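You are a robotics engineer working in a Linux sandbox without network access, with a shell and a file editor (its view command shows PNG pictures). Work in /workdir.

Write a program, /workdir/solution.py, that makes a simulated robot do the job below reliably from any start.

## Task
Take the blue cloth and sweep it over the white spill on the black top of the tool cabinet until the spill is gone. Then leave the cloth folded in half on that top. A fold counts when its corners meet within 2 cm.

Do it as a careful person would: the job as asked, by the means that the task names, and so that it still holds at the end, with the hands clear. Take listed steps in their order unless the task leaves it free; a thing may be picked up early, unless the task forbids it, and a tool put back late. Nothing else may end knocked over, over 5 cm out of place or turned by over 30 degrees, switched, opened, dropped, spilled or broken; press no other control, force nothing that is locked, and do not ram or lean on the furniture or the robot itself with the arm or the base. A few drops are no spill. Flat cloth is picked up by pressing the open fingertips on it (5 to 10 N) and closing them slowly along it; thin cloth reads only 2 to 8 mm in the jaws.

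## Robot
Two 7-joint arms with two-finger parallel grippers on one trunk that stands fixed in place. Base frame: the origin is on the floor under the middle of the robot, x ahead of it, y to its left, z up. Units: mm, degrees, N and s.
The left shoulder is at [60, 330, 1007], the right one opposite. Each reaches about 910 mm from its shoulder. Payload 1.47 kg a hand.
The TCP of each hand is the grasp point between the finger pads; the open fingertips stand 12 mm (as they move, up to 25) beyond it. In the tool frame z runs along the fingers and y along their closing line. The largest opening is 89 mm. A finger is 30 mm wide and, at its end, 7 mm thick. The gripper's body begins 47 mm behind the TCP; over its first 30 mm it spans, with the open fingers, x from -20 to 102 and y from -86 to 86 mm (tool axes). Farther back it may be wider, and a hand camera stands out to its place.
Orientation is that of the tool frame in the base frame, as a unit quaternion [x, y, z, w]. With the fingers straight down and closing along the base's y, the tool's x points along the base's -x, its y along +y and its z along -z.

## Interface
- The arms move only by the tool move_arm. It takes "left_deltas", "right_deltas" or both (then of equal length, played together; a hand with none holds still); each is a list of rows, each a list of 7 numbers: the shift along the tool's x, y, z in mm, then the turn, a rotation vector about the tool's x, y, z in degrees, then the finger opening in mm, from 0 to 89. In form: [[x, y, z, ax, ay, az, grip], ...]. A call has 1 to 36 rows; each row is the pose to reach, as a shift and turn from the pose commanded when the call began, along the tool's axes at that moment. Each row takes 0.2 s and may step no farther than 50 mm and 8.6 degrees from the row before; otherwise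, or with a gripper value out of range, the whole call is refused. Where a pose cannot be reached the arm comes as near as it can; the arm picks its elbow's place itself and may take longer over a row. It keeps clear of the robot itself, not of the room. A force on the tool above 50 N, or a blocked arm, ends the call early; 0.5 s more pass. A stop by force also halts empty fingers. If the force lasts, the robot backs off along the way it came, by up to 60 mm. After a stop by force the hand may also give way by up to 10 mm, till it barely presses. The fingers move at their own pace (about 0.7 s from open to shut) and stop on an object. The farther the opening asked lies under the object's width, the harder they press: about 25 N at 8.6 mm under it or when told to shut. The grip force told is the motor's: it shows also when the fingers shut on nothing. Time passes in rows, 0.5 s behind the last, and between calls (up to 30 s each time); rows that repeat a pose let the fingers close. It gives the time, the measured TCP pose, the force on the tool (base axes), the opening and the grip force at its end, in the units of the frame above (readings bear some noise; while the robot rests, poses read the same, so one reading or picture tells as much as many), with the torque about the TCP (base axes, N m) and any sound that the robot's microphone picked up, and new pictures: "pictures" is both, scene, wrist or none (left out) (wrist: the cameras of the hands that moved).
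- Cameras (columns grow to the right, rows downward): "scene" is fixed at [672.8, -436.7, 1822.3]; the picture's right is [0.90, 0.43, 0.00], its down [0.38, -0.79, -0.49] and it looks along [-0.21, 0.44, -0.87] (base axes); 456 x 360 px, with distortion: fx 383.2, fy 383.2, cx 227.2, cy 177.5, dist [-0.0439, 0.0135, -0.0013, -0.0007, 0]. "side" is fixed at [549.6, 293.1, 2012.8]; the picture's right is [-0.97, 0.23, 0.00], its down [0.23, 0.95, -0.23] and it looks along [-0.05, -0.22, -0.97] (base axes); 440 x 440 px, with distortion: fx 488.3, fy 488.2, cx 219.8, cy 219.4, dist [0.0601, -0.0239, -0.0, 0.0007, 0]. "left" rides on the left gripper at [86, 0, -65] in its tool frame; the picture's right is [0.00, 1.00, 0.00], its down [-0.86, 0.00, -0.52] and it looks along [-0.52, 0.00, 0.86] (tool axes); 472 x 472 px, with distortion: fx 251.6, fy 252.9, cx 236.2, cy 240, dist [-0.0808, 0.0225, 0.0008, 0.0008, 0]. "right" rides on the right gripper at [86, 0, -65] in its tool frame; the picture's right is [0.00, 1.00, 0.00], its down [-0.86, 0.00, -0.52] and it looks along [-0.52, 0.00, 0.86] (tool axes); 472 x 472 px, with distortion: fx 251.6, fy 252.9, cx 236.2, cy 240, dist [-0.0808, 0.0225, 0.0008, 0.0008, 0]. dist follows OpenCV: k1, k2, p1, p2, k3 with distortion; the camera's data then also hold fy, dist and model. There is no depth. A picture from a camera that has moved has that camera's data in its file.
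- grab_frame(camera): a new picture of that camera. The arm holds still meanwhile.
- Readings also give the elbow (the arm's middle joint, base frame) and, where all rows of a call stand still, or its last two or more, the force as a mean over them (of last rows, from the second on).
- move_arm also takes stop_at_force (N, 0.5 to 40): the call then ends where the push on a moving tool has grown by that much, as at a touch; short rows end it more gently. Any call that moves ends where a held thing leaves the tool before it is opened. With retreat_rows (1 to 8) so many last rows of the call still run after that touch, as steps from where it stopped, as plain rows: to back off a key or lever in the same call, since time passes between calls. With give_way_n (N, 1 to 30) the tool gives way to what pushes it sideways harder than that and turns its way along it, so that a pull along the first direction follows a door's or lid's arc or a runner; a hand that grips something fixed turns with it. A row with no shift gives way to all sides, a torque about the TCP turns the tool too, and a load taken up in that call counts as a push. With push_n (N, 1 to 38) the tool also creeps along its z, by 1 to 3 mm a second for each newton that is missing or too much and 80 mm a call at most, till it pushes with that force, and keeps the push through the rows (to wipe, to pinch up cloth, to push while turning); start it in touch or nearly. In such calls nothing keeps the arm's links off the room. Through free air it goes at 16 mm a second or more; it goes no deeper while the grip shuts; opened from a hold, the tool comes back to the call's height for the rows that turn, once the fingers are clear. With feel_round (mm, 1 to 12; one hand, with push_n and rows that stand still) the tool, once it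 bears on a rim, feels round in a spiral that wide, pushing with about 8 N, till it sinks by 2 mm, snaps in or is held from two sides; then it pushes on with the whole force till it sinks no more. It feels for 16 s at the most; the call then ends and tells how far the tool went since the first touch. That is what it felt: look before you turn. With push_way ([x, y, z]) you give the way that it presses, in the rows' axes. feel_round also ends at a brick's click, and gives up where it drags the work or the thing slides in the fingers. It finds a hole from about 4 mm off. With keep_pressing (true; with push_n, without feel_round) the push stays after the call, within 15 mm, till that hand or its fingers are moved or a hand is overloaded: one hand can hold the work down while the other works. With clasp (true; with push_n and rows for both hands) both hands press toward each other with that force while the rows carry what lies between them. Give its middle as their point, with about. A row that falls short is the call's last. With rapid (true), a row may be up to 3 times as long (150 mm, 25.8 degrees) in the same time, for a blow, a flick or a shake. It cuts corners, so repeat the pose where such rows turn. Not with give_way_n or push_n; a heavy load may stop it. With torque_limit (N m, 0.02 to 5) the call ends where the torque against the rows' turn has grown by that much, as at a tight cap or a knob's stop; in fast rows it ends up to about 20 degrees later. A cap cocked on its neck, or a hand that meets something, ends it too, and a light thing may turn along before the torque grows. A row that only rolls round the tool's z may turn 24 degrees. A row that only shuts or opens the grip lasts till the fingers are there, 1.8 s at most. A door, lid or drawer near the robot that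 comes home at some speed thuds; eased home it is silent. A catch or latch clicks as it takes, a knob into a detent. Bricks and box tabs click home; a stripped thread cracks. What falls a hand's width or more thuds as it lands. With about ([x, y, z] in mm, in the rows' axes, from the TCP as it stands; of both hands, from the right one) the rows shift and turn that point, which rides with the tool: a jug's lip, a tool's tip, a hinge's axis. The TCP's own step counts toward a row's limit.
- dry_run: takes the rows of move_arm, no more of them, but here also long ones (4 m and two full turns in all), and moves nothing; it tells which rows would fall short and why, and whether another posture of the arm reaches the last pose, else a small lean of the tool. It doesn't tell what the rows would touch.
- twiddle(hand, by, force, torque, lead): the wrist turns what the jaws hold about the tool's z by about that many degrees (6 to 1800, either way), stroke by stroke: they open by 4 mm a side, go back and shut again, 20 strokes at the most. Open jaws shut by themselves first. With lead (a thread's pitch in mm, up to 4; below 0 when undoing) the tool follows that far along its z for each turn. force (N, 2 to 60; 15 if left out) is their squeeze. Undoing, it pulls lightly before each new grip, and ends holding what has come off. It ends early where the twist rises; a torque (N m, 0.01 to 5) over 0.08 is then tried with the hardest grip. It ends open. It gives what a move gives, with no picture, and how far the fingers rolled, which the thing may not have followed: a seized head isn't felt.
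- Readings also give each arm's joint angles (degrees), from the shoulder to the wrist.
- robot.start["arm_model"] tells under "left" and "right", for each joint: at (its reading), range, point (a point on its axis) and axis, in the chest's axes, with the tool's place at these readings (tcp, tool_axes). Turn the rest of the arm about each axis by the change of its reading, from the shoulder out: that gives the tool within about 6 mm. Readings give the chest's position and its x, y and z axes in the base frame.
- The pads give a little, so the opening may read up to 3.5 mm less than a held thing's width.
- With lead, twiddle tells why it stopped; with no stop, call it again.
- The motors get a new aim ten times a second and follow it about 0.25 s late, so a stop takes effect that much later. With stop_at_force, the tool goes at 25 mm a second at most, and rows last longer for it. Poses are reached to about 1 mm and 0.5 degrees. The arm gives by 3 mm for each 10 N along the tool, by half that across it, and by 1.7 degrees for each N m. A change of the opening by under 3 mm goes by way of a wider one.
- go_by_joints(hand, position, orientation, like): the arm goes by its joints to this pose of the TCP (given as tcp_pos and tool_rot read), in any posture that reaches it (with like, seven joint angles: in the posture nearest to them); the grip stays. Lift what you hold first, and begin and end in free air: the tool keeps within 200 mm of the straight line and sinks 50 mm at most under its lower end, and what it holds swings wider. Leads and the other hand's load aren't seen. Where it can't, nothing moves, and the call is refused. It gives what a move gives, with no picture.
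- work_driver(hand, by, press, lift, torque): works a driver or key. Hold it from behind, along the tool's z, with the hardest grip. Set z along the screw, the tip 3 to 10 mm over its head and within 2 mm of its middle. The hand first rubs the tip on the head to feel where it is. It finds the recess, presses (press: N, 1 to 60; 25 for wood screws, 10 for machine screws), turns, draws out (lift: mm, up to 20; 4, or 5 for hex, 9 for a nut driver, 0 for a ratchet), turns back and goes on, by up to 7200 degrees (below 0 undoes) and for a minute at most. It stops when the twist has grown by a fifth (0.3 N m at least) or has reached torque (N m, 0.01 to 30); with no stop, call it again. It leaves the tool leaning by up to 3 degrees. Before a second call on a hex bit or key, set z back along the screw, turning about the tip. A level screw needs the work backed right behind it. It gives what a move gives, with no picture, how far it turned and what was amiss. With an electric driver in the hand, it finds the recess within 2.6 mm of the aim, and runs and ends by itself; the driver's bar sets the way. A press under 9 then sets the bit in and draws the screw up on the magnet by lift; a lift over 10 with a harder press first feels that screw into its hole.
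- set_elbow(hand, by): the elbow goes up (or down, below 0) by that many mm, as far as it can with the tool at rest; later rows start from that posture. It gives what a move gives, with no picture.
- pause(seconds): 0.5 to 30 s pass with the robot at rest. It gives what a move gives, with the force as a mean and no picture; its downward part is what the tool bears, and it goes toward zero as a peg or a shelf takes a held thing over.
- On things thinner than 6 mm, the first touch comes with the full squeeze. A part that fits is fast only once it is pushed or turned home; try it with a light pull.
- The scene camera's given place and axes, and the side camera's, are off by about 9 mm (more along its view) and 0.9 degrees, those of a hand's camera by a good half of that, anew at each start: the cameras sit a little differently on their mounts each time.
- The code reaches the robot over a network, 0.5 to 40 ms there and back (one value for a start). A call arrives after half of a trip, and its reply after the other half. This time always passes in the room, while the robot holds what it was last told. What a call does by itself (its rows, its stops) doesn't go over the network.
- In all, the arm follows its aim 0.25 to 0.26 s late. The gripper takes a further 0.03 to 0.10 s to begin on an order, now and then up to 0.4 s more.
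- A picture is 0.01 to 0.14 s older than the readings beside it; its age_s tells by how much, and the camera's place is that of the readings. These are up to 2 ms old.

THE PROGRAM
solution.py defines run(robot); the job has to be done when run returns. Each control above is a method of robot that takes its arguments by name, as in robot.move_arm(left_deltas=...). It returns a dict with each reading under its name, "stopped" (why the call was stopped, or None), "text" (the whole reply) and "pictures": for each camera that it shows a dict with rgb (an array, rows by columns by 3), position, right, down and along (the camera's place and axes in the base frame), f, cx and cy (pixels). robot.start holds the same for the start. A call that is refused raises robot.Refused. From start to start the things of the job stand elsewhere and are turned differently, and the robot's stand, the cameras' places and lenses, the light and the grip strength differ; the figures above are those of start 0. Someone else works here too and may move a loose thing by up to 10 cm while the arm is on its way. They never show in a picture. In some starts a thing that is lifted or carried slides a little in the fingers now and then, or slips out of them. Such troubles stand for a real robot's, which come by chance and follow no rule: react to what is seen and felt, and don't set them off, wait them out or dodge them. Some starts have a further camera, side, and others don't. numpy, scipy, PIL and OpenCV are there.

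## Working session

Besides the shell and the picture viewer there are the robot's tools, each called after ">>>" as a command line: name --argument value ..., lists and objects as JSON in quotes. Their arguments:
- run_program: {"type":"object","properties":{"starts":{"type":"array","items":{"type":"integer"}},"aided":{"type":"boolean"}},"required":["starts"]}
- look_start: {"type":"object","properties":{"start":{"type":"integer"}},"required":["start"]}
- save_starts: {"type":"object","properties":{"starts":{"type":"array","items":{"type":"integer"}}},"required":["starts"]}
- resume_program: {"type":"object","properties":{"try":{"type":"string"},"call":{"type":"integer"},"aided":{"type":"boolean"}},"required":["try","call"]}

Start 0 reads:
time_s: 0.0
left_tcp_pos: [364.2, 144.4, 1212.4]
left_tool_rot: [0.0, 1.0, 0.0, 0.0]
left_force: [-0.2, -0.7, 0.2]
left_torque: [-0.01, -0.01, 0.03]
left_gripper_width: 88.9
left_grip_force: 0.0
left_joint angles: [64.3, -18.9, -24.0, 92.8, -7.8, 104.4, -140.5]
left_elbow: [57.6, 384.2, 1299.3]
right_tcp_pos: [345.2, -184.6, 1240.3]
right_tool_rot: [0.0, 1.0, 0.001, 0.0]
right_force: [0.4, 0.0, -0.2]
right_torque: [0.03, 0.02, 0.0]
right_gripper_width: 89.1
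right_grip_force: 0.1
right_joint angles: [78.1, -26.5, -31.5, 90.4, -14.5, 111.9, -136.1]
right_elbow: [68.3, -426.3, 1288.9]
chest position: [0.0, 0.2, 1007.0]
chest axes: [[1.0, -0.0002, 0.0], [0.0002, 1.0, 0.0], [0.0, 0.0, 1.0]]
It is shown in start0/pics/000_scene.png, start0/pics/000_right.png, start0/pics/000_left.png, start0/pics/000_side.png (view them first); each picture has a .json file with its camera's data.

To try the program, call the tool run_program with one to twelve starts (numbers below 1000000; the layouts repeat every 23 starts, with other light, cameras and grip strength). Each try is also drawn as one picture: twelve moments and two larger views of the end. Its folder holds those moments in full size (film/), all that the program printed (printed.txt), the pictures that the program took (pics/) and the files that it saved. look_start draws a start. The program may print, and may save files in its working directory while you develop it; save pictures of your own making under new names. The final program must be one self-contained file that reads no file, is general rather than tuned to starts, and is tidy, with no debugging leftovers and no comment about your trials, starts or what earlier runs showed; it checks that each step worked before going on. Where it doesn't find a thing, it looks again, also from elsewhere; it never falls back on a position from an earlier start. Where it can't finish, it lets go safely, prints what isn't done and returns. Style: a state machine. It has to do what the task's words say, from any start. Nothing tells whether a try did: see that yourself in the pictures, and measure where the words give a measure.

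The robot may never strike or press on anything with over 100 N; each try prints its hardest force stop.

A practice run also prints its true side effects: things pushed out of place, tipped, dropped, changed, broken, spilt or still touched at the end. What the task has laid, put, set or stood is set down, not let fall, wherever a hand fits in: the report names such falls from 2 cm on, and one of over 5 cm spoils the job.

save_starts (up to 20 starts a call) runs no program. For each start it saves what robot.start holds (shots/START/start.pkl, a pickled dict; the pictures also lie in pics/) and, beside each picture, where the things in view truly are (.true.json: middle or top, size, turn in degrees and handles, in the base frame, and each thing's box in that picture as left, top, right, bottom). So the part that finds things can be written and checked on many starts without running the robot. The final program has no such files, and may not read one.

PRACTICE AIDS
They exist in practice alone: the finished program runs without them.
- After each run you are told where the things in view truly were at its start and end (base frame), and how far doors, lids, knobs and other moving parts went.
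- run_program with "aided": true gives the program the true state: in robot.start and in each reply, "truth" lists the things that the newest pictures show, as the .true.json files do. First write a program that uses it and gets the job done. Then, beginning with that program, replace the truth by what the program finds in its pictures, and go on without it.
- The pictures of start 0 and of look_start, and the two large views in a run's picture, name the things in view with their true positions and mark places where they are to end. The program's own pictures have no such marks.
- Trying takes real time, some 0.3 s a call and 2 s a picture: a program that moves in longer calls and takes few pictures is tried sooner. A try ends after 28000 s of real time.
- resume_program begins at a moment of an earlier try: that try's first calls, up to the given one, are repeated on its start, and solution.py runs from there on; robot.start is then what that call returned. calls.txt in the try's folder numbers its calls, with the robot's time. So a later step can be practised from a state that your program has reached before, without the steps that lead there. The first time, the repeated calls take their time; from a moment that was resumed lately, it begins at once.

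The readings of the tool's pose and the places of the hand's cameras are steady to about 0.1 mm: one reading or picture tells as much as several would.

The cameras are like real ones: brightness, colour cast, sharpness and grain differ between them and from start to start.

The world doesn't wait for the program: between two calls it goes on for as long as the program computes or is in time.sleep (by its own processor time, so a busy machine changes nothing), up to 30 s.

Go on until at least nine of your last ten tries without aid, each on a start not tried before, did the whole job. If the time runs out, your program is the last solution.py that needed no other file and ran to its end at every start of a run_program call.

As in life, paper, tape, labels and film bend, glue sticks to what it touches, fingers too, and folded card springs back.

```bash
cd /workdir; ls -laR . | head -50; cat start0/pics/*.json; nproc; free -g; python3 -V
```

```text
.:
total 16
drwxr-xr-x  4 agent agent 4096 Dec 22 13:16 .
drwxr-xr-x 22 root  root  4096 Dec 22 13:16 ..
drwxr-xr-x  2 agent agent 4096 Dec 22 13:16 pics
drwxr-xr-x  3 agent agent 4096 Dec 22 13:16 start0

./pics:
total 8
drwxr-xr-x 2 agent agent 4096 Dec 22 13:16 .
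drwxr-xr-x 4 agent agent 4096 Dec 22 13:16 ..

./start0:
total 12
drwxr-xr-x 3 agent agent 4096 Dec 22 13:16 .
drwxr-xr-x 4 agent agent 4096 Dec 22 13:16 ..
drwxr-xr-x 2 agent agent 4096 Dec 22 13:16 pics

./start0/pics:
total 1024
drwxr-xr-x 2 agent agent   4096 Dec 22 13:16 .
drwxr-xr-x 3 agent agent   4096 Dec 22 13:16 ..
-rw-r--r-- 1 agent agent    268 Jan  1  1970 000_left.json
-rw-r--r-- 1 agent agent 257968 Jan  1  1970 000_left.png
-rw-r--r-- 1 agent agent    272 Jan  1  1970 000_right.json
-rw-r--r-- 1 agent agent 268019 Jan  1  1970 000_right.png
-rw-r--r-- 1 agent agent    274 Jan  1  1970 000_scene.json
-rw-r--r-- 1 agent agent 232433 Jan  1  1970 000_scene.png
-rw-r--r-- 1 agent agent    270 Jan  1  1970 000_side.json
-rw-r--r-- 1 agent agent 260264 Jan  1  1970 000_side.png
{"position": [278.1, 144.5, 1278.3], "right": [0.0022, 1.0, 0.0006], "down": [0.856, -0.0021, 0.517], "along": [0.517, -0.0007, -0.856], "f": 251.6, "cx": 236.2, "cy": 240.0, "fy": 252.9, "dist": [-0.0808, 0.0225, 0.0008, 0.0008, 0], "model": "radial", "age_s": 0.114}{"position": [259.1, -183.9, 1305.1], "right": [0.0013, 1.0, 0.0025], "down": [0.8553, -0.0025, 0.5182], "along": [0.5182, 0.0014, -0.8553], "f": 251.6, "cx": 236.2, "cy": 240.0, "fy": 252.9, "dist": [-0.0808, 0.0225, 0.0008, 0.0008, 0], "model": "radial", "age_s": 0.126}{"position": [672.8, -436.7, 1822.3], "right": [0.9019, 0.4319, 0.0], "down": [0.3768, -0.787, -0.4886], "along": [-0.211, 0.4407, -0.8725], "f": 383.2, "cx": 227.2, "cy": 177.5, "fy": 383.2, "dist": [-0.0439, 0.0135, -0.0013, -0.0007, 0], "model": "radial", "age_s": 0.128}{"position": [549.6, 293.1, 2012.8], "right": [-0.9721, 0.2348, 0.0], "down": [0.2287, 0.947, -0.2256], "along": [-0.053, -0.2193, -0.9742], "f": 488.3, "cx": 219.8, "cy": 219.4, "fy": 488.2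, "dist": [0.0601, -0.0239, -0.0, 0.0007, 0], "model": "radial", "age_s": 0.101}2
               total        used        free      shared  buff/cache   available
Mem:               3           0           3           0           0           3
Swap:              0           0           0
Python 3.13.15
```

View /workdir/start0/pics/000_scene.png

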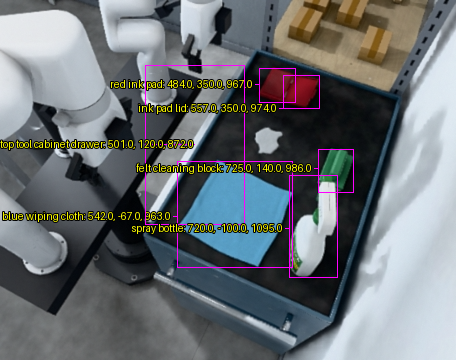

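View /workdir/start0/pics/000_right.png

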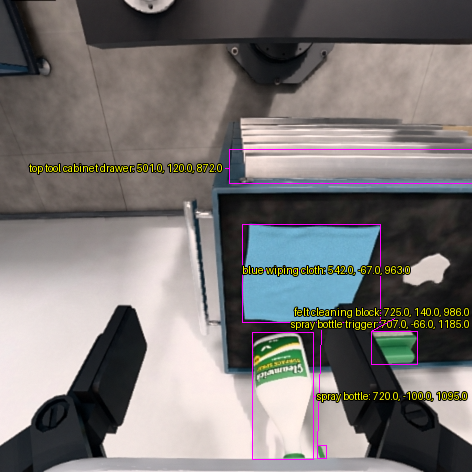

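View /workdir/start0/pics/000_left.png

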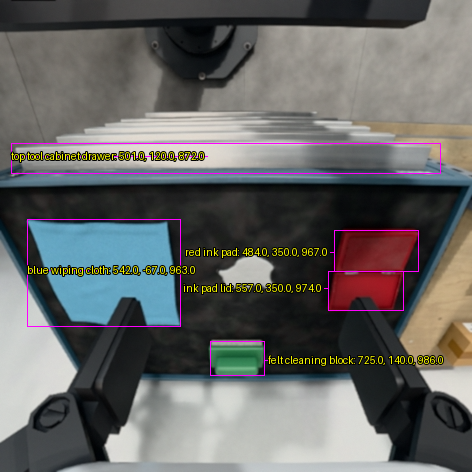

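View /workdir/start0/pics/000_side.png

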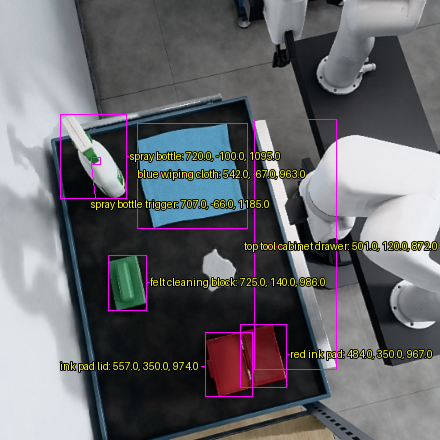

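>>> save_starts --starts '[0,1,2,3,4,5,6,7,8,9,10,11,12,13,14,15,16,17,18,19]'

```text
shots/0: start.pkl, pics/000_scene.true.json, pics/000_right.true.json, pics/000_left.true.json, pics/000_side.true.json
shots/1: start.pkl, pics/000_scene.true.json, pics/000_right.true.json, pics/000_left.true.json, pics/000_side.true.json
shots/2: start.pkl, pics/000_scene.true.json, pics/000_right.true.json, pics/000_left.true.json, pics/000_side.true.json
shots/3: start.pkl, pics/000_scene.true.json, pics/000_right.true.json, pics/000_left.true.json, pics/000_side.true.json
shots/4: start.pkl, pics/000_scene.true.json, pics/000_right.true.json, pics/000_left.true.json, pics/000_side.true.json
shots/5: start.pkl, pics/000_scene.true.json, pics/000_right.true.json, pics/000_left.true.json, pics/000_side.true.json
shots/6: start.pkl, pics/000_scene.true.json, pics/000_right.true.json, pics/000_left.true.json, pics/000_side.true.json
shots/7: start.pkl, pics/000_scene.true.json, pics/000_right.true.json, pics/000_left.true.json, pics/000_side.true.json
shots/8: start.pkl, pics/000_scene.true.json, pics/000_right.true.json, pics/000_left.true.json, pics/000_side.true.json
shots/9: start.pkl, pics/000_scene.true.json, pics/000_right.true.json, pics/000_left.true.json, pics/000_side.true.json
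shots/10: start.pkl, pics/000_scene.true.json, pics/000_right.true.json, pics/000_left.true.json, pics/000_side.true.json
shots/11: start.pkl, pics/000_scene.true.json, pics/000_right.true.json, pics/000_left.true.json, pics/000_side.true.json
shots/12: start.pkl, pics/000_scene.true.json, pics/000_right.true.json, pics/000_left.true.json, pics/000_side.true.json
shots/13: start.pkl, pics/000_scene.true.json, pics/000_right.true.json, pics/000_left.true.json, pics/000_side.true.json
shots/14: start.pkl, pics/000_scene.true.json, pics/000_right.true.json, pics/000_left.true.json, pics/000_side.true.json
shots/15: start.pkl, pics/000_scene.true.json, pics/000_right.true.json, pics/000_left.true.json, pics/000_side.true.json
shots/16: start.pkl, pics/000_scene.true.json, pics/000_right.true.json, pics/000_left.true.json, pics/000_side.true.json
shots/17: start.pkl, pics/000_scene.true.json, pics/000_right.true.json, pics/000_left.true.json, pics/000_side.true.json
shots/18: start.pkl, pics/000_scene.true.json, pics/000_right.true.json, pics/000_left.true.json, pics/000_side.true.json
shots/19: start.pkl, pics/000_scene.true.json, pics/000_right.true.json, pics/000_left.true.json, pics/000_side.true.json
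```

>>> save_starts --starts '[20,21,22,23,24,25,26,27,28,29,30,31,32,33,34,35,36,37,38,39]'

```text
shots/20: start.pkl, pics/000_scene.true.json, pics/000_right.true.json, pics/000_left.true.json, pics/000_side.true.json
shots/21: start.pkl, pics/000_scene.true.json, pics/000_right.true.json, pics/000_left.true.json, pics/000_side.true.json
shots/22: start.pkl, pics/000_scene.true.json, pics/000_right.true.json, pics/000_left.true.json, pics/000_side.true.json
shots/23: start.pkl, pics/000_scene.true.json, pics/000_right.true.json, pics/000_left.true.json, pics/000_side.true.json
shots/24: start.pkl, pics/000_scene.true.json, pics/000_right.true.json, pics/000_left.true.json, pics/000_side.true.json
shots/25: start.pkl, pics/000_scene.true.json, pics/000_right.true.json, pics/000_left.true.json, pics/000_side.true.json
shots/26: start.pkl, pics/000_scene.true.json, pics/000_right.true.json, pics/000_left.true.json, pics/000_side.true.json
shots/27: start.pkl, pics/000_scene.true.json, pics/000_right.true.json, pics/000_left.true.json, pics/000_side.true.json
shots/28: start.pkl, pics/000_scene.true.json, pics/000_right.true.json, pics/000_left.true.json, pics/000_side.true.json
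shots/29: start.pkl, pics/000_scene.true.json, pics/000_right.true.json, pics/000_left.true.json, pics/000_side.true.json
shots/30: start.pkl, pics/000_scene.true.json, pics/000_right.true.json, pics/000_left.true.json, pics/000_side.true.json
shots/31: start.pkl, pics/000_scene.true.json, pics/000_right.true.json, pics/000_left.true.json, pics/000_side.true.json
shots/32: start.pkl, pics/000_scene.true.json, pics/000_right.true.json, pics/000_left.true.json, pics/000_side.true.json
shots/33: start.pkl, pics/000_scene.true.json, pics/000_right.true.json, pics/000_left.true.json, pics/000_side.true.json
shots/34: start.pkl, pics/000_scene.true.json, pics/000_right.true.json, pics/000_left.true.json, pics/000_side.true.json
shots/35: start.pkl, pics/000_scene.true.json, pics/000_right.true.json, pics/000_left.true.json, pics/000_side.true.json
shots/36: start.pkl, pics/000_scene.true.json, pics/000_right.true.json, pics/000_left.true.json, pics/000_side.true.json
shots/37: start.pkl, pics/000_scene.true.json, pics/000_right.true.json, pics/000_left.true.json, pics/000_side.true.json
shots/38: start.pkl, pics/000_scene.true.json, pics/000_right.true.json, pics/000_left.true.json, pics/000_side.true.json
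shots/39: start.pkl, pics/000_scene.true.json, pics/000_right.true.json, pics/000_left.true.json, pics/000_side.true.json
```

```bash
cd /workdir; cat shots/0/pics/000_scene.true.json; echo; python3 -c "
import pickle
d=pickle.load(open('shots/0/start.pkl','rb'))
for k,v in d.items():
    if k=='pictures':
        for c,p in v.items(): print(c,{a:(b if a!='rgb' else b.shape) for a,b in p.items()})
    else: print(k,repr(v))
"; pip list 2>/dev/null
```

```text
{"time_s": 0.0, "things": [{"name": "blue wiping cloth", "centre": [542.0, -67.0, 963.0], "corners": [[646.0, 35.0, 964.0], [437.0, 42.0, 963.0], [432.0, -165.0, 963.0], [641.0, -172.0, 963.0]], "top_z": 965.0, "own_corners": [[437.0, 42.0, 963.0], [432.0, -165.0, 963.0], [641.0, -172.0, 963.0], [646.0, 35.0, 964.0]], "lies_open": 1.0, "box": [177, 161, 292, 267]}, {"name": "tool cabinet top", "top": [600.0, 120.0, 960.0], "size": [656.0, 436.0], "yaw": -90.0}, {"name": "red ink pad", "centre": [484.0, 350.0, 967.0], "size": [110.0, 70.0, 14.0], "yaw": -90.0, "tilt": 0, "foot_top_z": [960.0, 974.0], "box": [259, 68, 295, 102]}, {"name": "top tool cabinet drawer", "centre": [501.0, 120.0, 872.0], "handles": [[338.0, 120.0, 912.0]], "moves": "slides", "axis": [-1.0, 0.0, 0.0], "now": 0.0, "shut_open": [0.0, 375.0], "box": [145, 65, 244, 224]}, {"name": "ink pad lid", "centre": [557.0, 350.0, 974.0], "handles": [[594.0, 350.0, 980.0]], "moves": "turns", "axis": [0.0, 1.0, 0.0], "pivot": [520.0, 350.0, 972.0], "now": 170.0, "shut_open": [0.0, 170.0], "box": [283, 75, 319, 108]}, {"name": "spray bottle trigger", "centre": [707.0, -66.0, 1185.0], "handles": [[705.0, -59.0, 1180.0]], "moves": "turns", "axis": [-0.94, -0.34, 0.0], "pivot": [709.0, -70.0, 1208.0], "now": -0.0, "shut_open": [0.0, 20.0]}, {"name": "spray bottle",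 "centre": [720.0, -100.0, 1095.0], "size": [111.0, 58.0, 270.0], "yaw": -70.0, "tilt": 0, "foot_top_z": [960.0, 1230.0], "box": [289, 175, 337, 277]}, {"name": "felt cleaning block", "centre": [725.0, 140.0, 986.0], "size": [104.0, 62.0, 52.0], "yaw": -90.0, "tilt": 0, "foot_top_z": [960.0, 1012.0], "box": [318, 149, 353, 192]}]}
stopped None
text 'time_s: 0.0\nleft_tcp_pos: [364.2, 144.4, 1212.4]\nleft_tool_rot: [0.0, 1.0, 0.0, 0.0]\nleft_force: [-0.2, -0.7, 0.2]\nleft_torque: [-0.01, -0.01, 0.03]\nleft_gripper_width: 88.9\nleft_grip_force: 0.0\nleft_joint angles: [64.3, -18.9, -24.0, 92.8, -7.8, 104.4, -140.5]\nleft_elbow: [57.6, 384.2, 1299.3]\nright_tcp_pos: [345.2, -184.6, 1240.3]\nright_tool_rot: [0.0, 1.0, 0.001, 0.0]\nright_force: [0.4, 0.0, -0.2]\nright_torque: [0.03, 0.02, 0.0]\nright_gripper_width: 89.1\nright_grip_force: 0.1\nright_joint angles: [78.1, -26.5, -31.5, 90.4, -14.5, 111.9, -136.1]\nright_elbow: [68.3, -426.3, 1288.9]\nchest position: [0.0, 0.2, 1007.0]\nchest axes: [[1.0, -0.0002, 0.0], [0.0002, 1.0, 0.0], [0.0, 0.0, 1.0]]'
time_s 0.0
left_tcp_pos [364.2, 144.4, 1212.4]
left_tool_rot [0.0, 1.0, 0.0, 0.0]
left_force [-0.2, -0.7, 0.2]
left_torque [-0.01, -0.01, 0.03]
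left_gripper_width 88.9
left_grip_force 0.0
left_joint angles [64.3, -18.9, -24.0, 92.8, -7.8, 104.4, -140.5]
left_elbow [57.6, 384.2, 1299.3]
right_tcp_pos [345.2, -184.6, 1240.3]
right_tool_rot [0.0, 1.0, 0.001, 0.0]
right_force [0.4, 0.0, -0.2]
right_torque [0.03, 0.02, 0.0]
right_gripper_width 89.1
right_grip_force 0.1
right_joint angles [78.1, -26.5, -31.5, 90.4, -14.5, 111.9, -136.1]
right_elbow [68.3, -426.3, 1288.9]
chest position [0.0, 0.2, 1007.0]
chest axes [[1.0, -0.0002, 0.0], [0.0002, 1.0, 0.0], [0.0, 0.0, 1.0]]
scene {'position': array([ 672.8, -436.7, 1822.3]), 'right': array([0.9019, 0.4319, 0.    ]), 'down': array([ 0.3768, -0.787 , -0.4886]), 'along': array([-0.211 ,  0.4407, -0.8725]), 'f': 383.2, 'cx': 227.2, 'cy': 177.5, 'fy': 383.2, 'dist': array([-0.0439,  0.0135, -0.0013, -0.0007,  0.    ]), 'model': 'radial', 'age_s': 0.128, 'rgb': (360, 456, 3)}
right {'position': array([ 259.1, -183.9, 1305.1]), 'right': array([0.0013, 1.    , 0.0025]), 'down': array([ 0.8553, -0.0025,  0.5182]), 'along': array([ 0.5182,  0.0014, -0.8553]), 'f': 251.6, 'cx': 236.2, 'cy': 240.0, 'fy': 252.9, 'dist': array([-0.0808,  0.0225,  0.0008,  0.0008,  0.    ]), 'model': 'radial', 'age_s': 0.126, 'rgb': (472, 472, 3)}
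left {'position': array([ 278.1,  144.5, 1278.3]), 'right': array([2.2e-03, 1.0e+00, 6.0e-04]), 'down': array([ 0.856 , -0.0021,  0.517 ]), 'along': array([ 5.17e-01, -7.00e-04, -8.56e-01]), 'f': 251.6, 'cx': 236.2, 'cy': 240.0, 'fy': 252.9, 'dist': array([-0.0808,  0.0225,  0.0008,  0.0008,  0.    ]), 'model': 'radial', 'age_s': 0.114, 'rgb': (472, 472, 3)}
side {'position': array([ 549.6,  293.1, 2012.8]), 'right': array([-0.9721,  0.2348,  0.    ]), 'down': array([ 0.2287,  0.947 , -0.2256]), 'along': array([-0.053 , -0.2193, -0.9742]), 'f': 488.3, 'cx': 219.8, 'cy': 219.4, 'fy': 488.2, 'dist': array([ 0.0601, -0.0239, -0.    ,  0.0007,  0.    ]), 'model': 'radial', 'age_s': 0.101, 'rgb': (440, 440, 3)}
arm_model {'left': {'at': [64.27, -18.88, -23.97, 92.82, -7.75, 104.42, -140.52], 'range': [[-175.0, 175.0], [-116.0, 118.0], [-175.0, 175.0], [-3.0, 181.0], [-175.0, 175.0], [-95.0, 178.0], [-175.0, 175.0]], 'point': [[60.0, 330.0, 0.0], [60.0, 330.0, 0.0], [18.8, 415.4, 277.2], [57.7, 383.8, 292.8], [305.7, 193.0, 452.3], [305.7, 193.0, 452.3], [364.2, 144.6, 355.3]], 'axis': [[0.0, 0.0, -1.0], [0.9008, 0.4342, 0.0], [0.1405, -0.2915, -0.9462], [0.6563, 0.743, -0.1315], [-0.7474, 0.6161, -0.2488], [0.6363, 0.7715, -0.0008], [0.0008, 0.0004, 1.0]], 'slides': [False, False, False, False, False, False, False], 'tcp': [364.1, 144.6, 205.5], 'tool_axes': [[-1.0, 0.0006, 0.0008], [0.0006, 1.0, -0.0004], [-0.0008, -0.0004, -1.0]]}, 'right': {'at': [78.14, -26.51, -31.47, 90.42, -14.52, 111.89, -136.11], 'range': [[-175.0, 175.0], [-116.0, 118.0], [-175.0, 175.0], [-3.0, 181.0], [-175.0, 175.0], [-95.0, 178.0], [-175.0, 175.0]], 'point': [[60.0, -330.0, 0.0], [60.0, -330.0, 0.0], [33.1, -458.0, 262.2], [68.2, -424.4, 282.2], [290.4, -237.7, 479.9], [290.4, -237.7, 479.9], [345.2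, -184.9, 383.0]], 'axis': [[0.0, 0.0, 1.0], [-0.9787, 0.2055, 0.0], [-0.0917, -0.4368, 0.8949], [-0.7387, 0.6324, 0.233], [0.6684, 0.6429, 0.3741], [-0.6934, 0.7205, 0.0006], [0.0006, 0.0014, -1.0]], 'slides': [False, False, False, False, False, False, False], 'tcp': [345.3, -184.7, 233.2], 'tool_axes': [[-1.0, -0.0003, -0.0006], [-0.0003, 1.0, 0.0014], [0.0006, 0.0014, -1.0]]}}
```

```bash
cd /workdir; mkdir -p dev; cat > dev/mont.py <<'E'
import pickle,sys,numpy as np,cv2
cam=sys.argv[1]; ids=[int(a) for a in sys.argv[3:]]
ims=[]
for i in ids:
    d=pickle.load(open(f'shots/{i}/start.pkl','rb'))
    im=d['pictures'][cam]['rgb'][:,:,::-1].copy() if cam in d['pictures'] else np.zeros((360,456,3),np.uint8)
    c=np.zeros((max(im.shape[0],360),480,3),np.uint8); c[:im.shape[0],:min(480,im.shape[1])]=im[:,:480]
    cv2.putText(c,str(i),(5,25),0,0.9,(0,255,255),2); ims.append(c)
h=max(i.shape[0] for i in ims)
ims=[np.pad(i,((0,h-i.shape[0]),(0,0),(0,0))) for i in ims]
while len(ims)%4: ims.append(ims[0]*0)
cv2.imwrite(sys.argv[2],np.vstack([np.hstack(ims[k:k+4]) for k in range(0,len(ims),4)]))
E
python3 dev/mont.py scene dev/m1.png 0 1 2 3 4 5 6 7 8 9 10 11; python3 dev/mont.py scene dev/m2.png 12 13 14 15 16 17 18 19 20 21 22 23
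```

```text
(no output)
```

View /workdir/dev/m1.png

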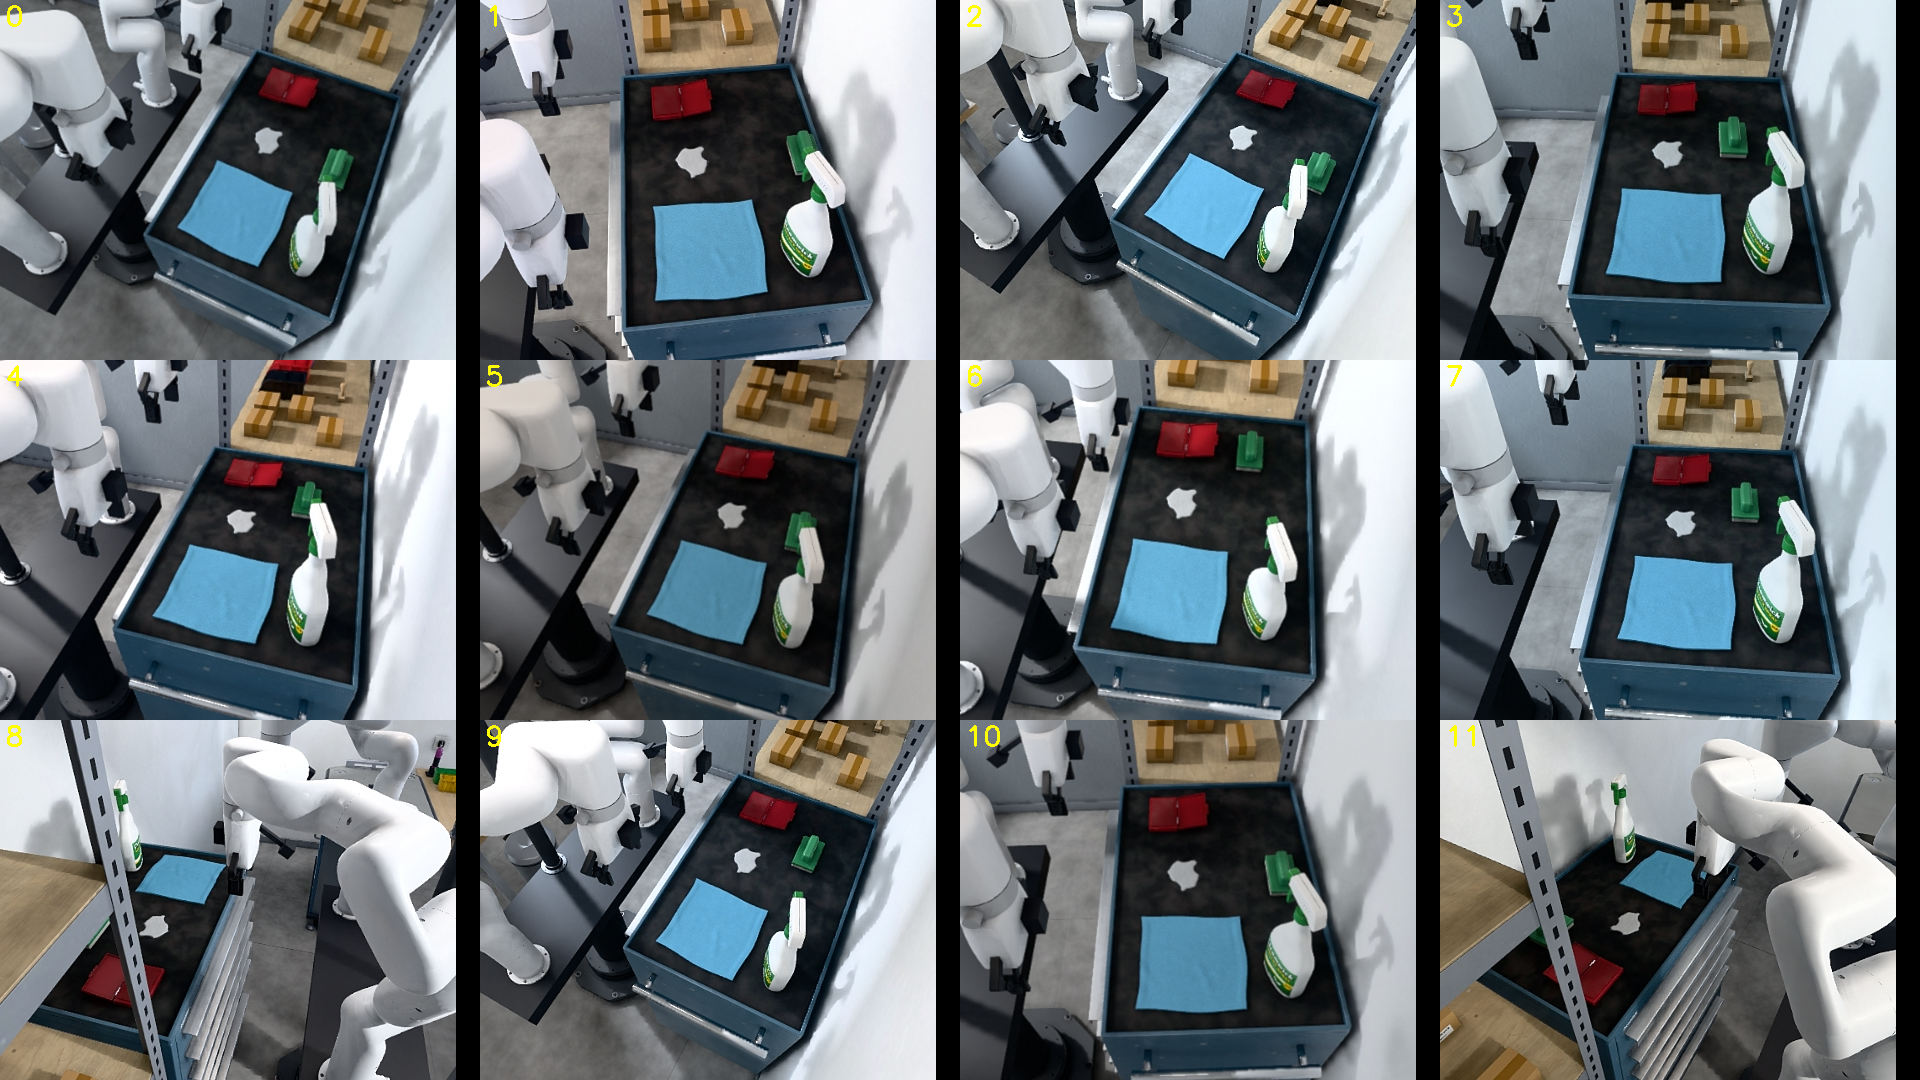

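View /workdir/dev/m2.png

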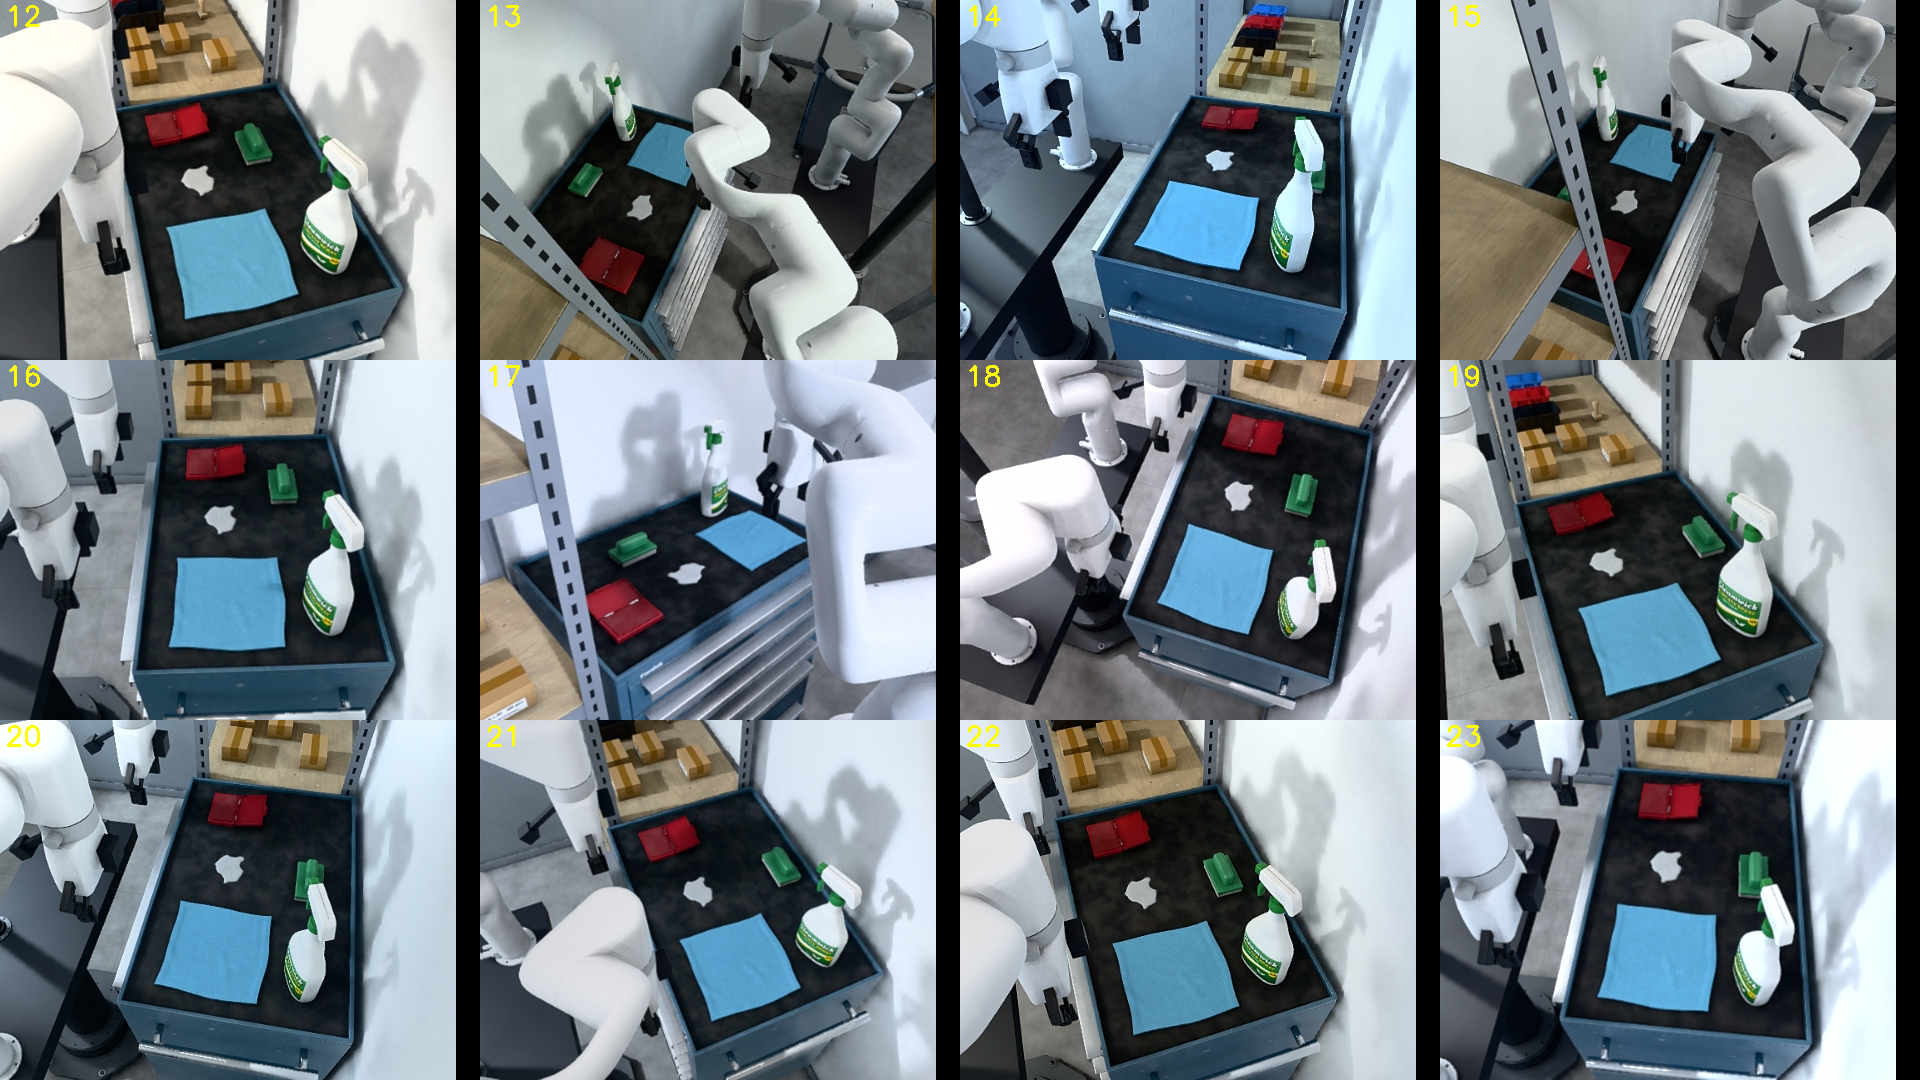

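```bash
cd /workdir; cat > dev/summ.py <<'E'
import pickle,json,glob,numpy as np
for i in range(40):
    d=pickle.load(open(f'shots/{i}/start.pkl','rb'))
    th={}
    for f in glob.glob(f'shots/{i}/pics/*.true.json'):
        for t in json.load(open(f))['things']: th[t['name']]=t
    c=th['blue wiping cloth']; C=np.array(c['own_corners']); top=th['tool cabinet top']
    e=C[1]-C[0]; e2=C[2]-C[1]
    print(i,list(d['pictures']),'cloth',c['centre'],round(np.linalg.norm(e)),round(np.linalg.norm(e2)),round(np.degrees(np.arctan2(e[1],e[0]))),'top',top['top'],top['size'],top['yaw'],'chest',d['chest position'][2], d['left_tcp_pos'],d['right_tcp_pos'])
    if i<23: print('     ',[(n,[int(v) for v in t['centre']]) for n,t in th.items() if 'size' in t and 'centre' in t])
E
python3 dev/summ.py
```

```text
0 ['scene', 'right', 'left', 'side'] cloth [542.0, -67.0, 963.0] 207 209 -91 top [600.0, 120.0, 960.0] [656.0, 436.0] -90.0 chest 1007.0 [364.2, 144.4, 1212.4] [345.2, -184.6, 1240.3]
      [('red ink pad', [484, 350, 967]), ('spray bottle', [720, -100, 1095]), ('felt cleaning block', [725, 140, 986])]
1 ['scene', 'right', 'left', 'side'] cloth [592.0, -17.0, 963.0] 207 209 -91 top [650.0, 170.0, 960.0] [656.0, 436.0] -90.0 chest 1006.9 [330.3, 210.1, 1199.7] [365.8, -139.3, 1171.6]
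      [('red ink pad', [534, 400, 967]), ('spray bottle', [770, -50, 1095])]
2 ['scene', 'right', 'left', 'side'] cloth [592.0, -67.0, 963.0] 208 209 -91 top [650.0, 120.0, 960.0] [656.0, 436.0] -90.0 chest 1007.1 [361.6, 150.6, 1189.2] [354.3, -166.9, 1218.8]
      [('red ink pad', [534, 350, 967])]
3 ['scene', 'right', 'left', 'side'] cloth [592.0, -17.0, 963.0] 208 209 -91 top [650.0, 170.0, 960.0] [656.0, 436.0] -90.0 chest 1007.1 [330.4, 209.9, 1245.2] [358.5, -157.2, 1168.3]
      [('red ink pad', [534, 400, 967]), ('spray bottle', [770, -50, 1095])]
4 ['scene', 'right', 'left', 'side'] cloth [542.0, -67.0, 963.0] 207 209 -91 top [600.0, 120.0, 960.0] [656.0, 436.0] -90.0 chest 1007.0 [363.3, 145.9, 1249.2] [362.4, -147.9, 1165.9]
      [('red ink pad', [484, 350, 967]), ('spray bottle', [720, -100, 1095]), ('felt cleaning block', [680, 258, 986])]
5 ['scene', 'right', 'left', 'side'] cloth [592.0, -67.0, 963.0] 208 209 -91 top [650.0, 120.0, 960.0] [656.0, 436.0] -90.0 chest 1007.3 [361.8, 150.0, 1213.6] [369.6, -129.3, 1168.0]
      [('red ink pad', [534, 350, 967]), ('spray bottle', [770, -100, 1095])]
6 ['scene', 'right', 'left', 'side'] cloth [542.0, -117.0, 963.0] 207 209 -91 top [600.0, 70.0, 960.0] [656.0, 436.0] -90.0 chest 1006.9 [381.6, 87.2, 1143.4] [355.9, -163.3, 1167.7]
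      [('red ink pad', [484, 300, 967]), ('spray bottle', [720, -150, 1095]), ('felt cleaning block', [680, 273, 986])]
7 ['scene', 'right', 'left', 'side'] cloth [592.0, -67.0, 963.0] 208 209 -91 top [650.0, 120.0, 960.0] [656.0, 436.0] -90.0 chest 1007.0 [348.4, 179.1, 1242.4] [348.8, -177.8, 1204.6]
      [('red ink pad', [534, 350, 967])]
8 ['scene', 'right', 'left', 'side'] cloth [592.0, -67.0, 963.0] 208 209 -91 top [650.0, 120.0, 960.0] [656.0, 436.0] -90.0 chest 1006.8 [360.0, 154.2, 1152.1] [353.1, -169.4, 1194.1]
      [('red ink pad', [534, 350, 967]), ('felt cleaning block', [730, 227, 986]), ('spray bottle', [770, -100, 1095])]
9 ['scene', 'right', 'left', 'side'] cloth [542.0, -67.0, 963.0] 207 209 -91 top [600.0, 120.0, 960.0] [656.0, 436.0] -90.0 chest 1007.1 [362.0, 149.1, 1158.5] [367.1, -136.0, 1225.8]
      [('red ink pad', [484, 350, 967]), ('felt cleaning block', [680, 248, 986]), ('spray bottle', [720, -100, 1095])]
10 ['scene', 'right', 'left', 'side'] cloth [592.0, -67.0, 963.0] 208 209 -91 top [650.0, 120.0, 960.0] [656.0, 436.0] -90.0 chest 1006.9 [359.3, 155.6, 1218.4] [346.3, -182.6, 1213.3]
      [('red ink pad', [534, 350, 967])]
11 ['scene', 'right', 'left', 'side'] cloth [592.0, -67.0, 963.0] 207 209 -91 top [650.0, 120.0, 960.0] [656.0, 436.0] -90.0 chest 1006.9 [367.5, 134.8, 1170.8] [355.7, -163.2, 1166.9]
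      [('red ink pad', [534, 350, 967]), ('spray bottle', [770, -100, 1095]), ('felt cleaning block', [730, 285, 986])]
12 ['scene', 'right', 'left', 'side'] cloth [542.0, -67.0, 963.0] 207 209 -91 top [600.0, 120.0, 960.0] [656.0, 436.0] -90.0 chest 1007.1 [370.7, 126.4, 1238.8] [353.9, -167.5, 1242.0]
      [('red ink pad', [484, 350, 967]), ('felt cleaning block', [680, 223, 986]), ('spray bottle', [720, -100, 1095])]
13 ['scene', 'right', 'left', 'side'] cloth [592.0, -67.0, 963.0] 208 209 -91 top [650.0, 120.0, 960.0] [656.0, 436.0] -90.0 chest 1007.2 [363.7, 145.6, 1163.9] [363.5, -145.8, 1229.4]
      [('red ink pad', [534, 350, 967]), ('spray bottle', [770, -100, 1095])]
14 ['scene', 'right', 'left', 'side'] cloth [592.0, -67.0, 963.0] 208 209 -91 top [650.0, 120.0, 960.0] [656.0, 436.0] -90.0 chest 1007.1 [366.2, 138.5, 1237.8] [350.9, -174.0, 1182.2]
      [('red ink pad', [534, 350, 967]), ('spray bottle', [770, -100, 1095])]
15 ['scene', 'right', 'left', 'side'] cloth [542.0, -67.0, 963.0] 207 209 -91 top [600.0, 120.0, 960.0] [656.0, 436.0] -90.0 chest 1006.9 [371.9, 122.4, 1190.4] [343.6, -187.5, 1208.6]
      [('red ink pad', [484, 350, 967]), ('felt cleaning block', [680, 196, 986]), ('spray bottle', [720, -100, 1095])]
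16 ['scene', 'right', 'left', 'side'] cloth [592.0, -67.0, 963.0] 208 209 -91 top [650.0, 120.0, 960.0] [656.0, 436.0] -90.0 chest 1007.1 [376.0, 109.1, 1148.9] [360.1, -153.7, 1167.1]
      [('red ink pad', [534, 350, 967]), ('felt cleaning block', [730, 250, 986]), ('spray bottle', [770, -100, 1095])]
17 ['scene', 'right', 'left', 'side'] cloth [592.0, -17.0, 963.0] 208 209 -91 top [650.0, 170.0, 960.0] [656.0, 436.0] -90.0 chest 1006.9 [353.3, 168.4, 1224.4] [380.1, -93.1, 1191.5]
      [('red ink pad', [534, 400, 967]), ('spray bottle', [770, -50, 1095])]
18 ['scene', 'right', 'left', 'side'] cloth [542.0, -67.0, 963.0] 207 209 -91 top [600.0, 120.0, 960.0] [656.0, 436.0] -90.0 chest 1007.0 [365.0, 142.0, 1171.0] [352.6, -170.6, 1152.2]
      [('red ink pad', [484, 350, 967]), ('felt cleaning block', [680, 199, 986]), ('spray bottle', [720, -100, 1095])]
19 ['scene', 'right', 'left', 'side'] cloth [592.0, -67.0, 963.0] 208 209 -91 top [650.0, 120.0, 960.0] [656.0, 436.0] -90.0 chest 1006.9 [351.1, 173.3, 1174.1] [359.9, -153.8, 1150.5]
      [('red ink pad', [534, 350, 967]), ('spray bottle', [770, -100, 1095])]
20 ['scene', 'right', 'left', 'side'] cloth [542.0, -67.0, 963.0] 207 209 -91 top [600.0, 120.0, 960.0] [656.0, 436.0] -90.0 chest 1007.0 [353.2, 168.7, 1187.4] [367.9, -134.1, 1229.3]
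      [('red ink pad', [484, 350, 967]), ('spray bottle', [720, -100, 1095]), ('felt cleaning block', [723, 140, 986])]
21 ['scene', 'right', 'left', 'side'] cloth [592.0, -67.0, 963.0] 208 209 -91 top [650.0, 120.0, 960.0] [656.0, 436.0] -90.0 chest 1007.1 [366.6, 137.6, 1241.9] [362.4, -147.7, 1163.8]
      [('red ink pad', [534, 350, 967]), ('spray bottle', [770, -100, 1095])]
22 ['scene', 'right', 'left', 'side'] cloth [542.0, -67.0, 963.0] 207 209 -91 top [600.0, 120.0, 960.0] [656.0, 436.0] -90.0 chest 1006.9 [356.5, 161.9, 1209.7] [352.0, -171.7, 1231.6]
      [('red ink pad', [484, 350, 967]), ('spray bottle', [720, -100, 1095]), ('felt cleaning block', [723, 140, 986])]
23 ['scene', 'right', 'left', 'side'] cloth [542.0, -67.0, 963.0] 207 209 -91 top [600.0, 120.0, 960.0] [656.0, 436.0] -90.0 chest 1007.1 [374.4, 114.4, 1244.5] [351.4, -172.9, 1229.9]
24 ['scene', 'right', 'left', 'side'] cloth [592.0, -17.0, 963.0] 208 209 -91 top [650.0, 170.0, 960.0] [656.0, 436.0] -90.0 chest 1007.0 [344.8, 185.3, 1188.0] [357.0, -161.0, 1193.7]
25 ['scene', 'right', 'left', 'side'] cloth [592.0, -67.0, 963.0] 208 209 -91 top [650.0, 120.0, 960.0] [656.0, 436.0] -90.0 chest 1007.0 [353.4, 168.6, 1224.9] [369.9, -128.5, 1192.7]
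26 ['scene', 'right', 'left', 'side'] cloth [592.0, -17.0, 963.0] 208 209 -91 top [650.0, 170.0, 960.0] [656.0, 436.0] -90.0 chest 1007.2 [356.6, 161.7, 1216.3] [366.1, -138.5, 1162.7]
27 ['scene', 'right', 'left', 'side'] cloth [542.0, -67.0, 963.0] 207 209 -91 top [600.0, 120.0, 960.0] [656.0, 436.0] -90.0 chest 1006.9 [358.6, 157.7, 1225.1] [352.4, -171.2, 1144.4]
28 ['scene', 'right', 'left', 'side'] cloth [592.0, -67.0, 963.0] 208 209 -91 top [650.0, 120.0, 960.0] [656.0, 436.0] -90.0 chest 1007.1 [367.4, 136.0, 1235.9] [364.6, -142.1, 1177.6]
29 ['scene', 'right', 'left', 'side'] cloth [542.0, -117.0, 963.0] 207 209 -91 top [600.0, 70.0, 960.0] [656.0, 436.0] -90.0 chest 1007.0 [364.9, 142.3, 1143.0] [350.3, -174.9, 1153.8]
30 ['scene', 'right', 'left', 'side'] cloth [592.0, -67.0, 963.0] 208 209 -91 top [650.0, 120.0, 960.0] [656.0, 436.0] -90.0 chest 1007.1 [370.5, 126.7, 1235.5] [357.7, -159.4, 1161.2]
31 ['scene', 'right', 'left', 'side'] cloth [592.0, -67.0, 963.0] 208 209 -91 top [650.0, 120.0, 960.0] [656.0, 436.0] -90.0 chest 1006.8 [370.2, 127.4, 1162.0] [351.2, -173.0, 1209.7]
32 ['scene', 'right', 'left', 'side'] cloth [542.0, -67.0, 963.0] 207 209 -91 top [600.0, 120.0, 960.0] [656.0, 436.0] -90.0 chest 1007.0 [370.6, 127.2, 1196.8] [352.5, -170.6, 1240.0]
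33 ['scene', 'right', 'left', 'side'] cloth [592.0, -67.0, 963.0] 207 209 -91 top [650.0, 120.0, 960.0] [656.0, 436.0] -90.0 chest 1007.1 [372.1, 121.5, 1235.7] [362.4, -148.0, 1249.9]
34 ['scene', 'right', 'left', 'side'] cloth [592.0, -67.0, 963.0] 208 209 -91 top [650.0, 120.0, 960.0] [656.0, 436.0] -90.0 chest 1006.8 [375.8, 110.4, 1185.5] [357.6, -159.8, 1187.6]
35 ['scene', 'right', 'left', 'side'] cloth [542.0, -67.0, 963.0] 207 209 -91 top [600.0, 120.0, 960.0] [656.0, 436.0] -90.0 chest 1006.9 [368.8, 131.7, 1161.5] [366.1, -138.9, 1176.1]
36 ['scene', 'right', 'left', 'side'] cloth [592.0, -67.0, 963.0] 208 209 -91 top [650.0, 120.0, 960.0] [656.0, 436.0] -90.0 chest 1007.1 [350.8, 173.9, 1249.1] [351.1, -173.5, 1161.0]
37 ['scene', 'right', 'left', 'side'] cloth [592.0, -67.0, 963.0] 208 209 -91 top [650.0, 120.0, 960.0] [656.0, 436.0] -90.0 chest 1007.1 [363.8, 144.8, 1152.0] [350.1, -175.1, 1171.4]
38 ['scene', 'right', 'left', 'side'] cloth [542.0, -67.0, 963.0] 207 209 -91 top [600.0, 120.0, 960.0] [656.0, 436.0] -90.0 chest 1007.2 [372.5, 120.8, 1149.0] [364.8, -142.9, 1202.7]
39 ['scene', 'right', 'left', 'side'] cloth [592.0, -67.0, 963.0] 207 209 -91 top [650.0, 120.0, 960.0] [656.0, 436.0] -90.0 chest 1007.1 [357.6, 159.4, 1251.6] [366.2, -138.1, 1240.7]
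```

```bash
cd /workdir; python3 dev/mont.py left dev/m1.png 1 6 8 13 14 17 19 21; python3 dev/mont.py side dev/m2.png 1 6 8 13 14 17 19 21; python3 -c "
import cv2,scipy,numpy;print(cv2.__version__,scipy.__version__,numpy.__version__)
import pickle
for i in (1,2,3,4,5):
  d=pickle.load(open(f'shots/{i}/start.pkl','rb'))
  for c in ('left','right'):
    p=d['pictures'][c];print(i,c,p['rgb'].shape,p['f'],p['position']-d[c+'_tcp_pos'],p['along'],p['right'],p['dist'])
"; python3 -c "import matplotlib; print(matplotlib.__version__)"; python3 -c "import mujoco"
```

```text
4.12.0 1.16.1 2.3.5
1 left (472, 472, 3) 251.6 [-86.   -0.3  65.6] [ 5.174e-01  6.000e-04 -8.557e-01] [-4.e-04  1.e+00  5.e-04] [-0.0808  0.0225  0.0008  0.0008  0.    ]
1 right (472, 472, 3) 251.6 [-86.1   0.9  64.9] [ 5.178e-01  4.000e-04 -8.556e-01] [-7.e-04  1.e+00  1.e-04] [-0.0808  0.0225  0.0008  0.0008  0.    ]
2 left (472, 472, 3) 251.6 [-86.3   0.1  65.3] [ 0.5166 -0.     -0.8562] [-2.e-04  1.e+00 -1.e-04] [-0.0808  0.0225  0.0008  0.0008  0.    ]
2 right (472, 472, 3) 251.6 [-86.9   0.3  65. ] [ 5.170e-01 -3.000e-04 -8.559e-01] [-1.e-04  1.e+00 -5.e-04] [-0.0808  0.0225  0.0008  0.0008  0.    ]
3 left (472, 472, 3) 251.6 [-86.5   0.3  65.7] [ 0.518  -0.0017 -0.8554] [ 0.0017  1.     -0.001 ] [-0.0808  0.0225  0.0008  0.0008  0.    ]
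3 right (472, 472, 3) 251.6 [-85.8  -1.   65.2] [ 0.5178 -0.0016 -0.8555] [ 1.7e-03  1.0e+00 -9.0e-04] [-0.0808  0.0225  0.0008  0.0008  0.    ]
4 left (472, 472, 3) 251.6 [-86.1   0.2  65.8] [ 0.5176 -0.0014 -0.8556] [ 1.8e-03  1.0e+00 -5.0e-04] [-0.0808  0.0225  0.0008  0.0008  0.    ]
4 right (472, 472, 3) 251.6 [-86.8   0.   64.8] [ 0.5178 -0.0014 -0.8555] [ 1.9e-03  1.0e+00 -5.0e-04] [-0.0808  0.0225  0.0008  0.0008  0.    ]
5 left (472, 472, 3) 251.6 [-86.3   0.4  65.7] [ 5.171e-01 -2.000e-04 -8.559e-01] [1.3e-03 1.0e+00 5.0e-04] [-0.0808  0.0225  0.0008  0.0008  0.    ]
5 right (472, 472, 3) 251.6 [-87.4  -0.1  65. ] [ 5.173e-01 -5.000e-04 -8.558e-01] [1.6e-03 1.0e+00 4.0e-04] [-0.0808  0.0225  0.0008  0.0008  0.    ]Traceback (most recent call last):
  File "<string>", line 1, in <module>
    import matplotlib; print(matplotlib.__version__)
    ^^^^^^^^^^^^^^^^^
ModuleNotFoundError: No module named 'matplotlib'
```

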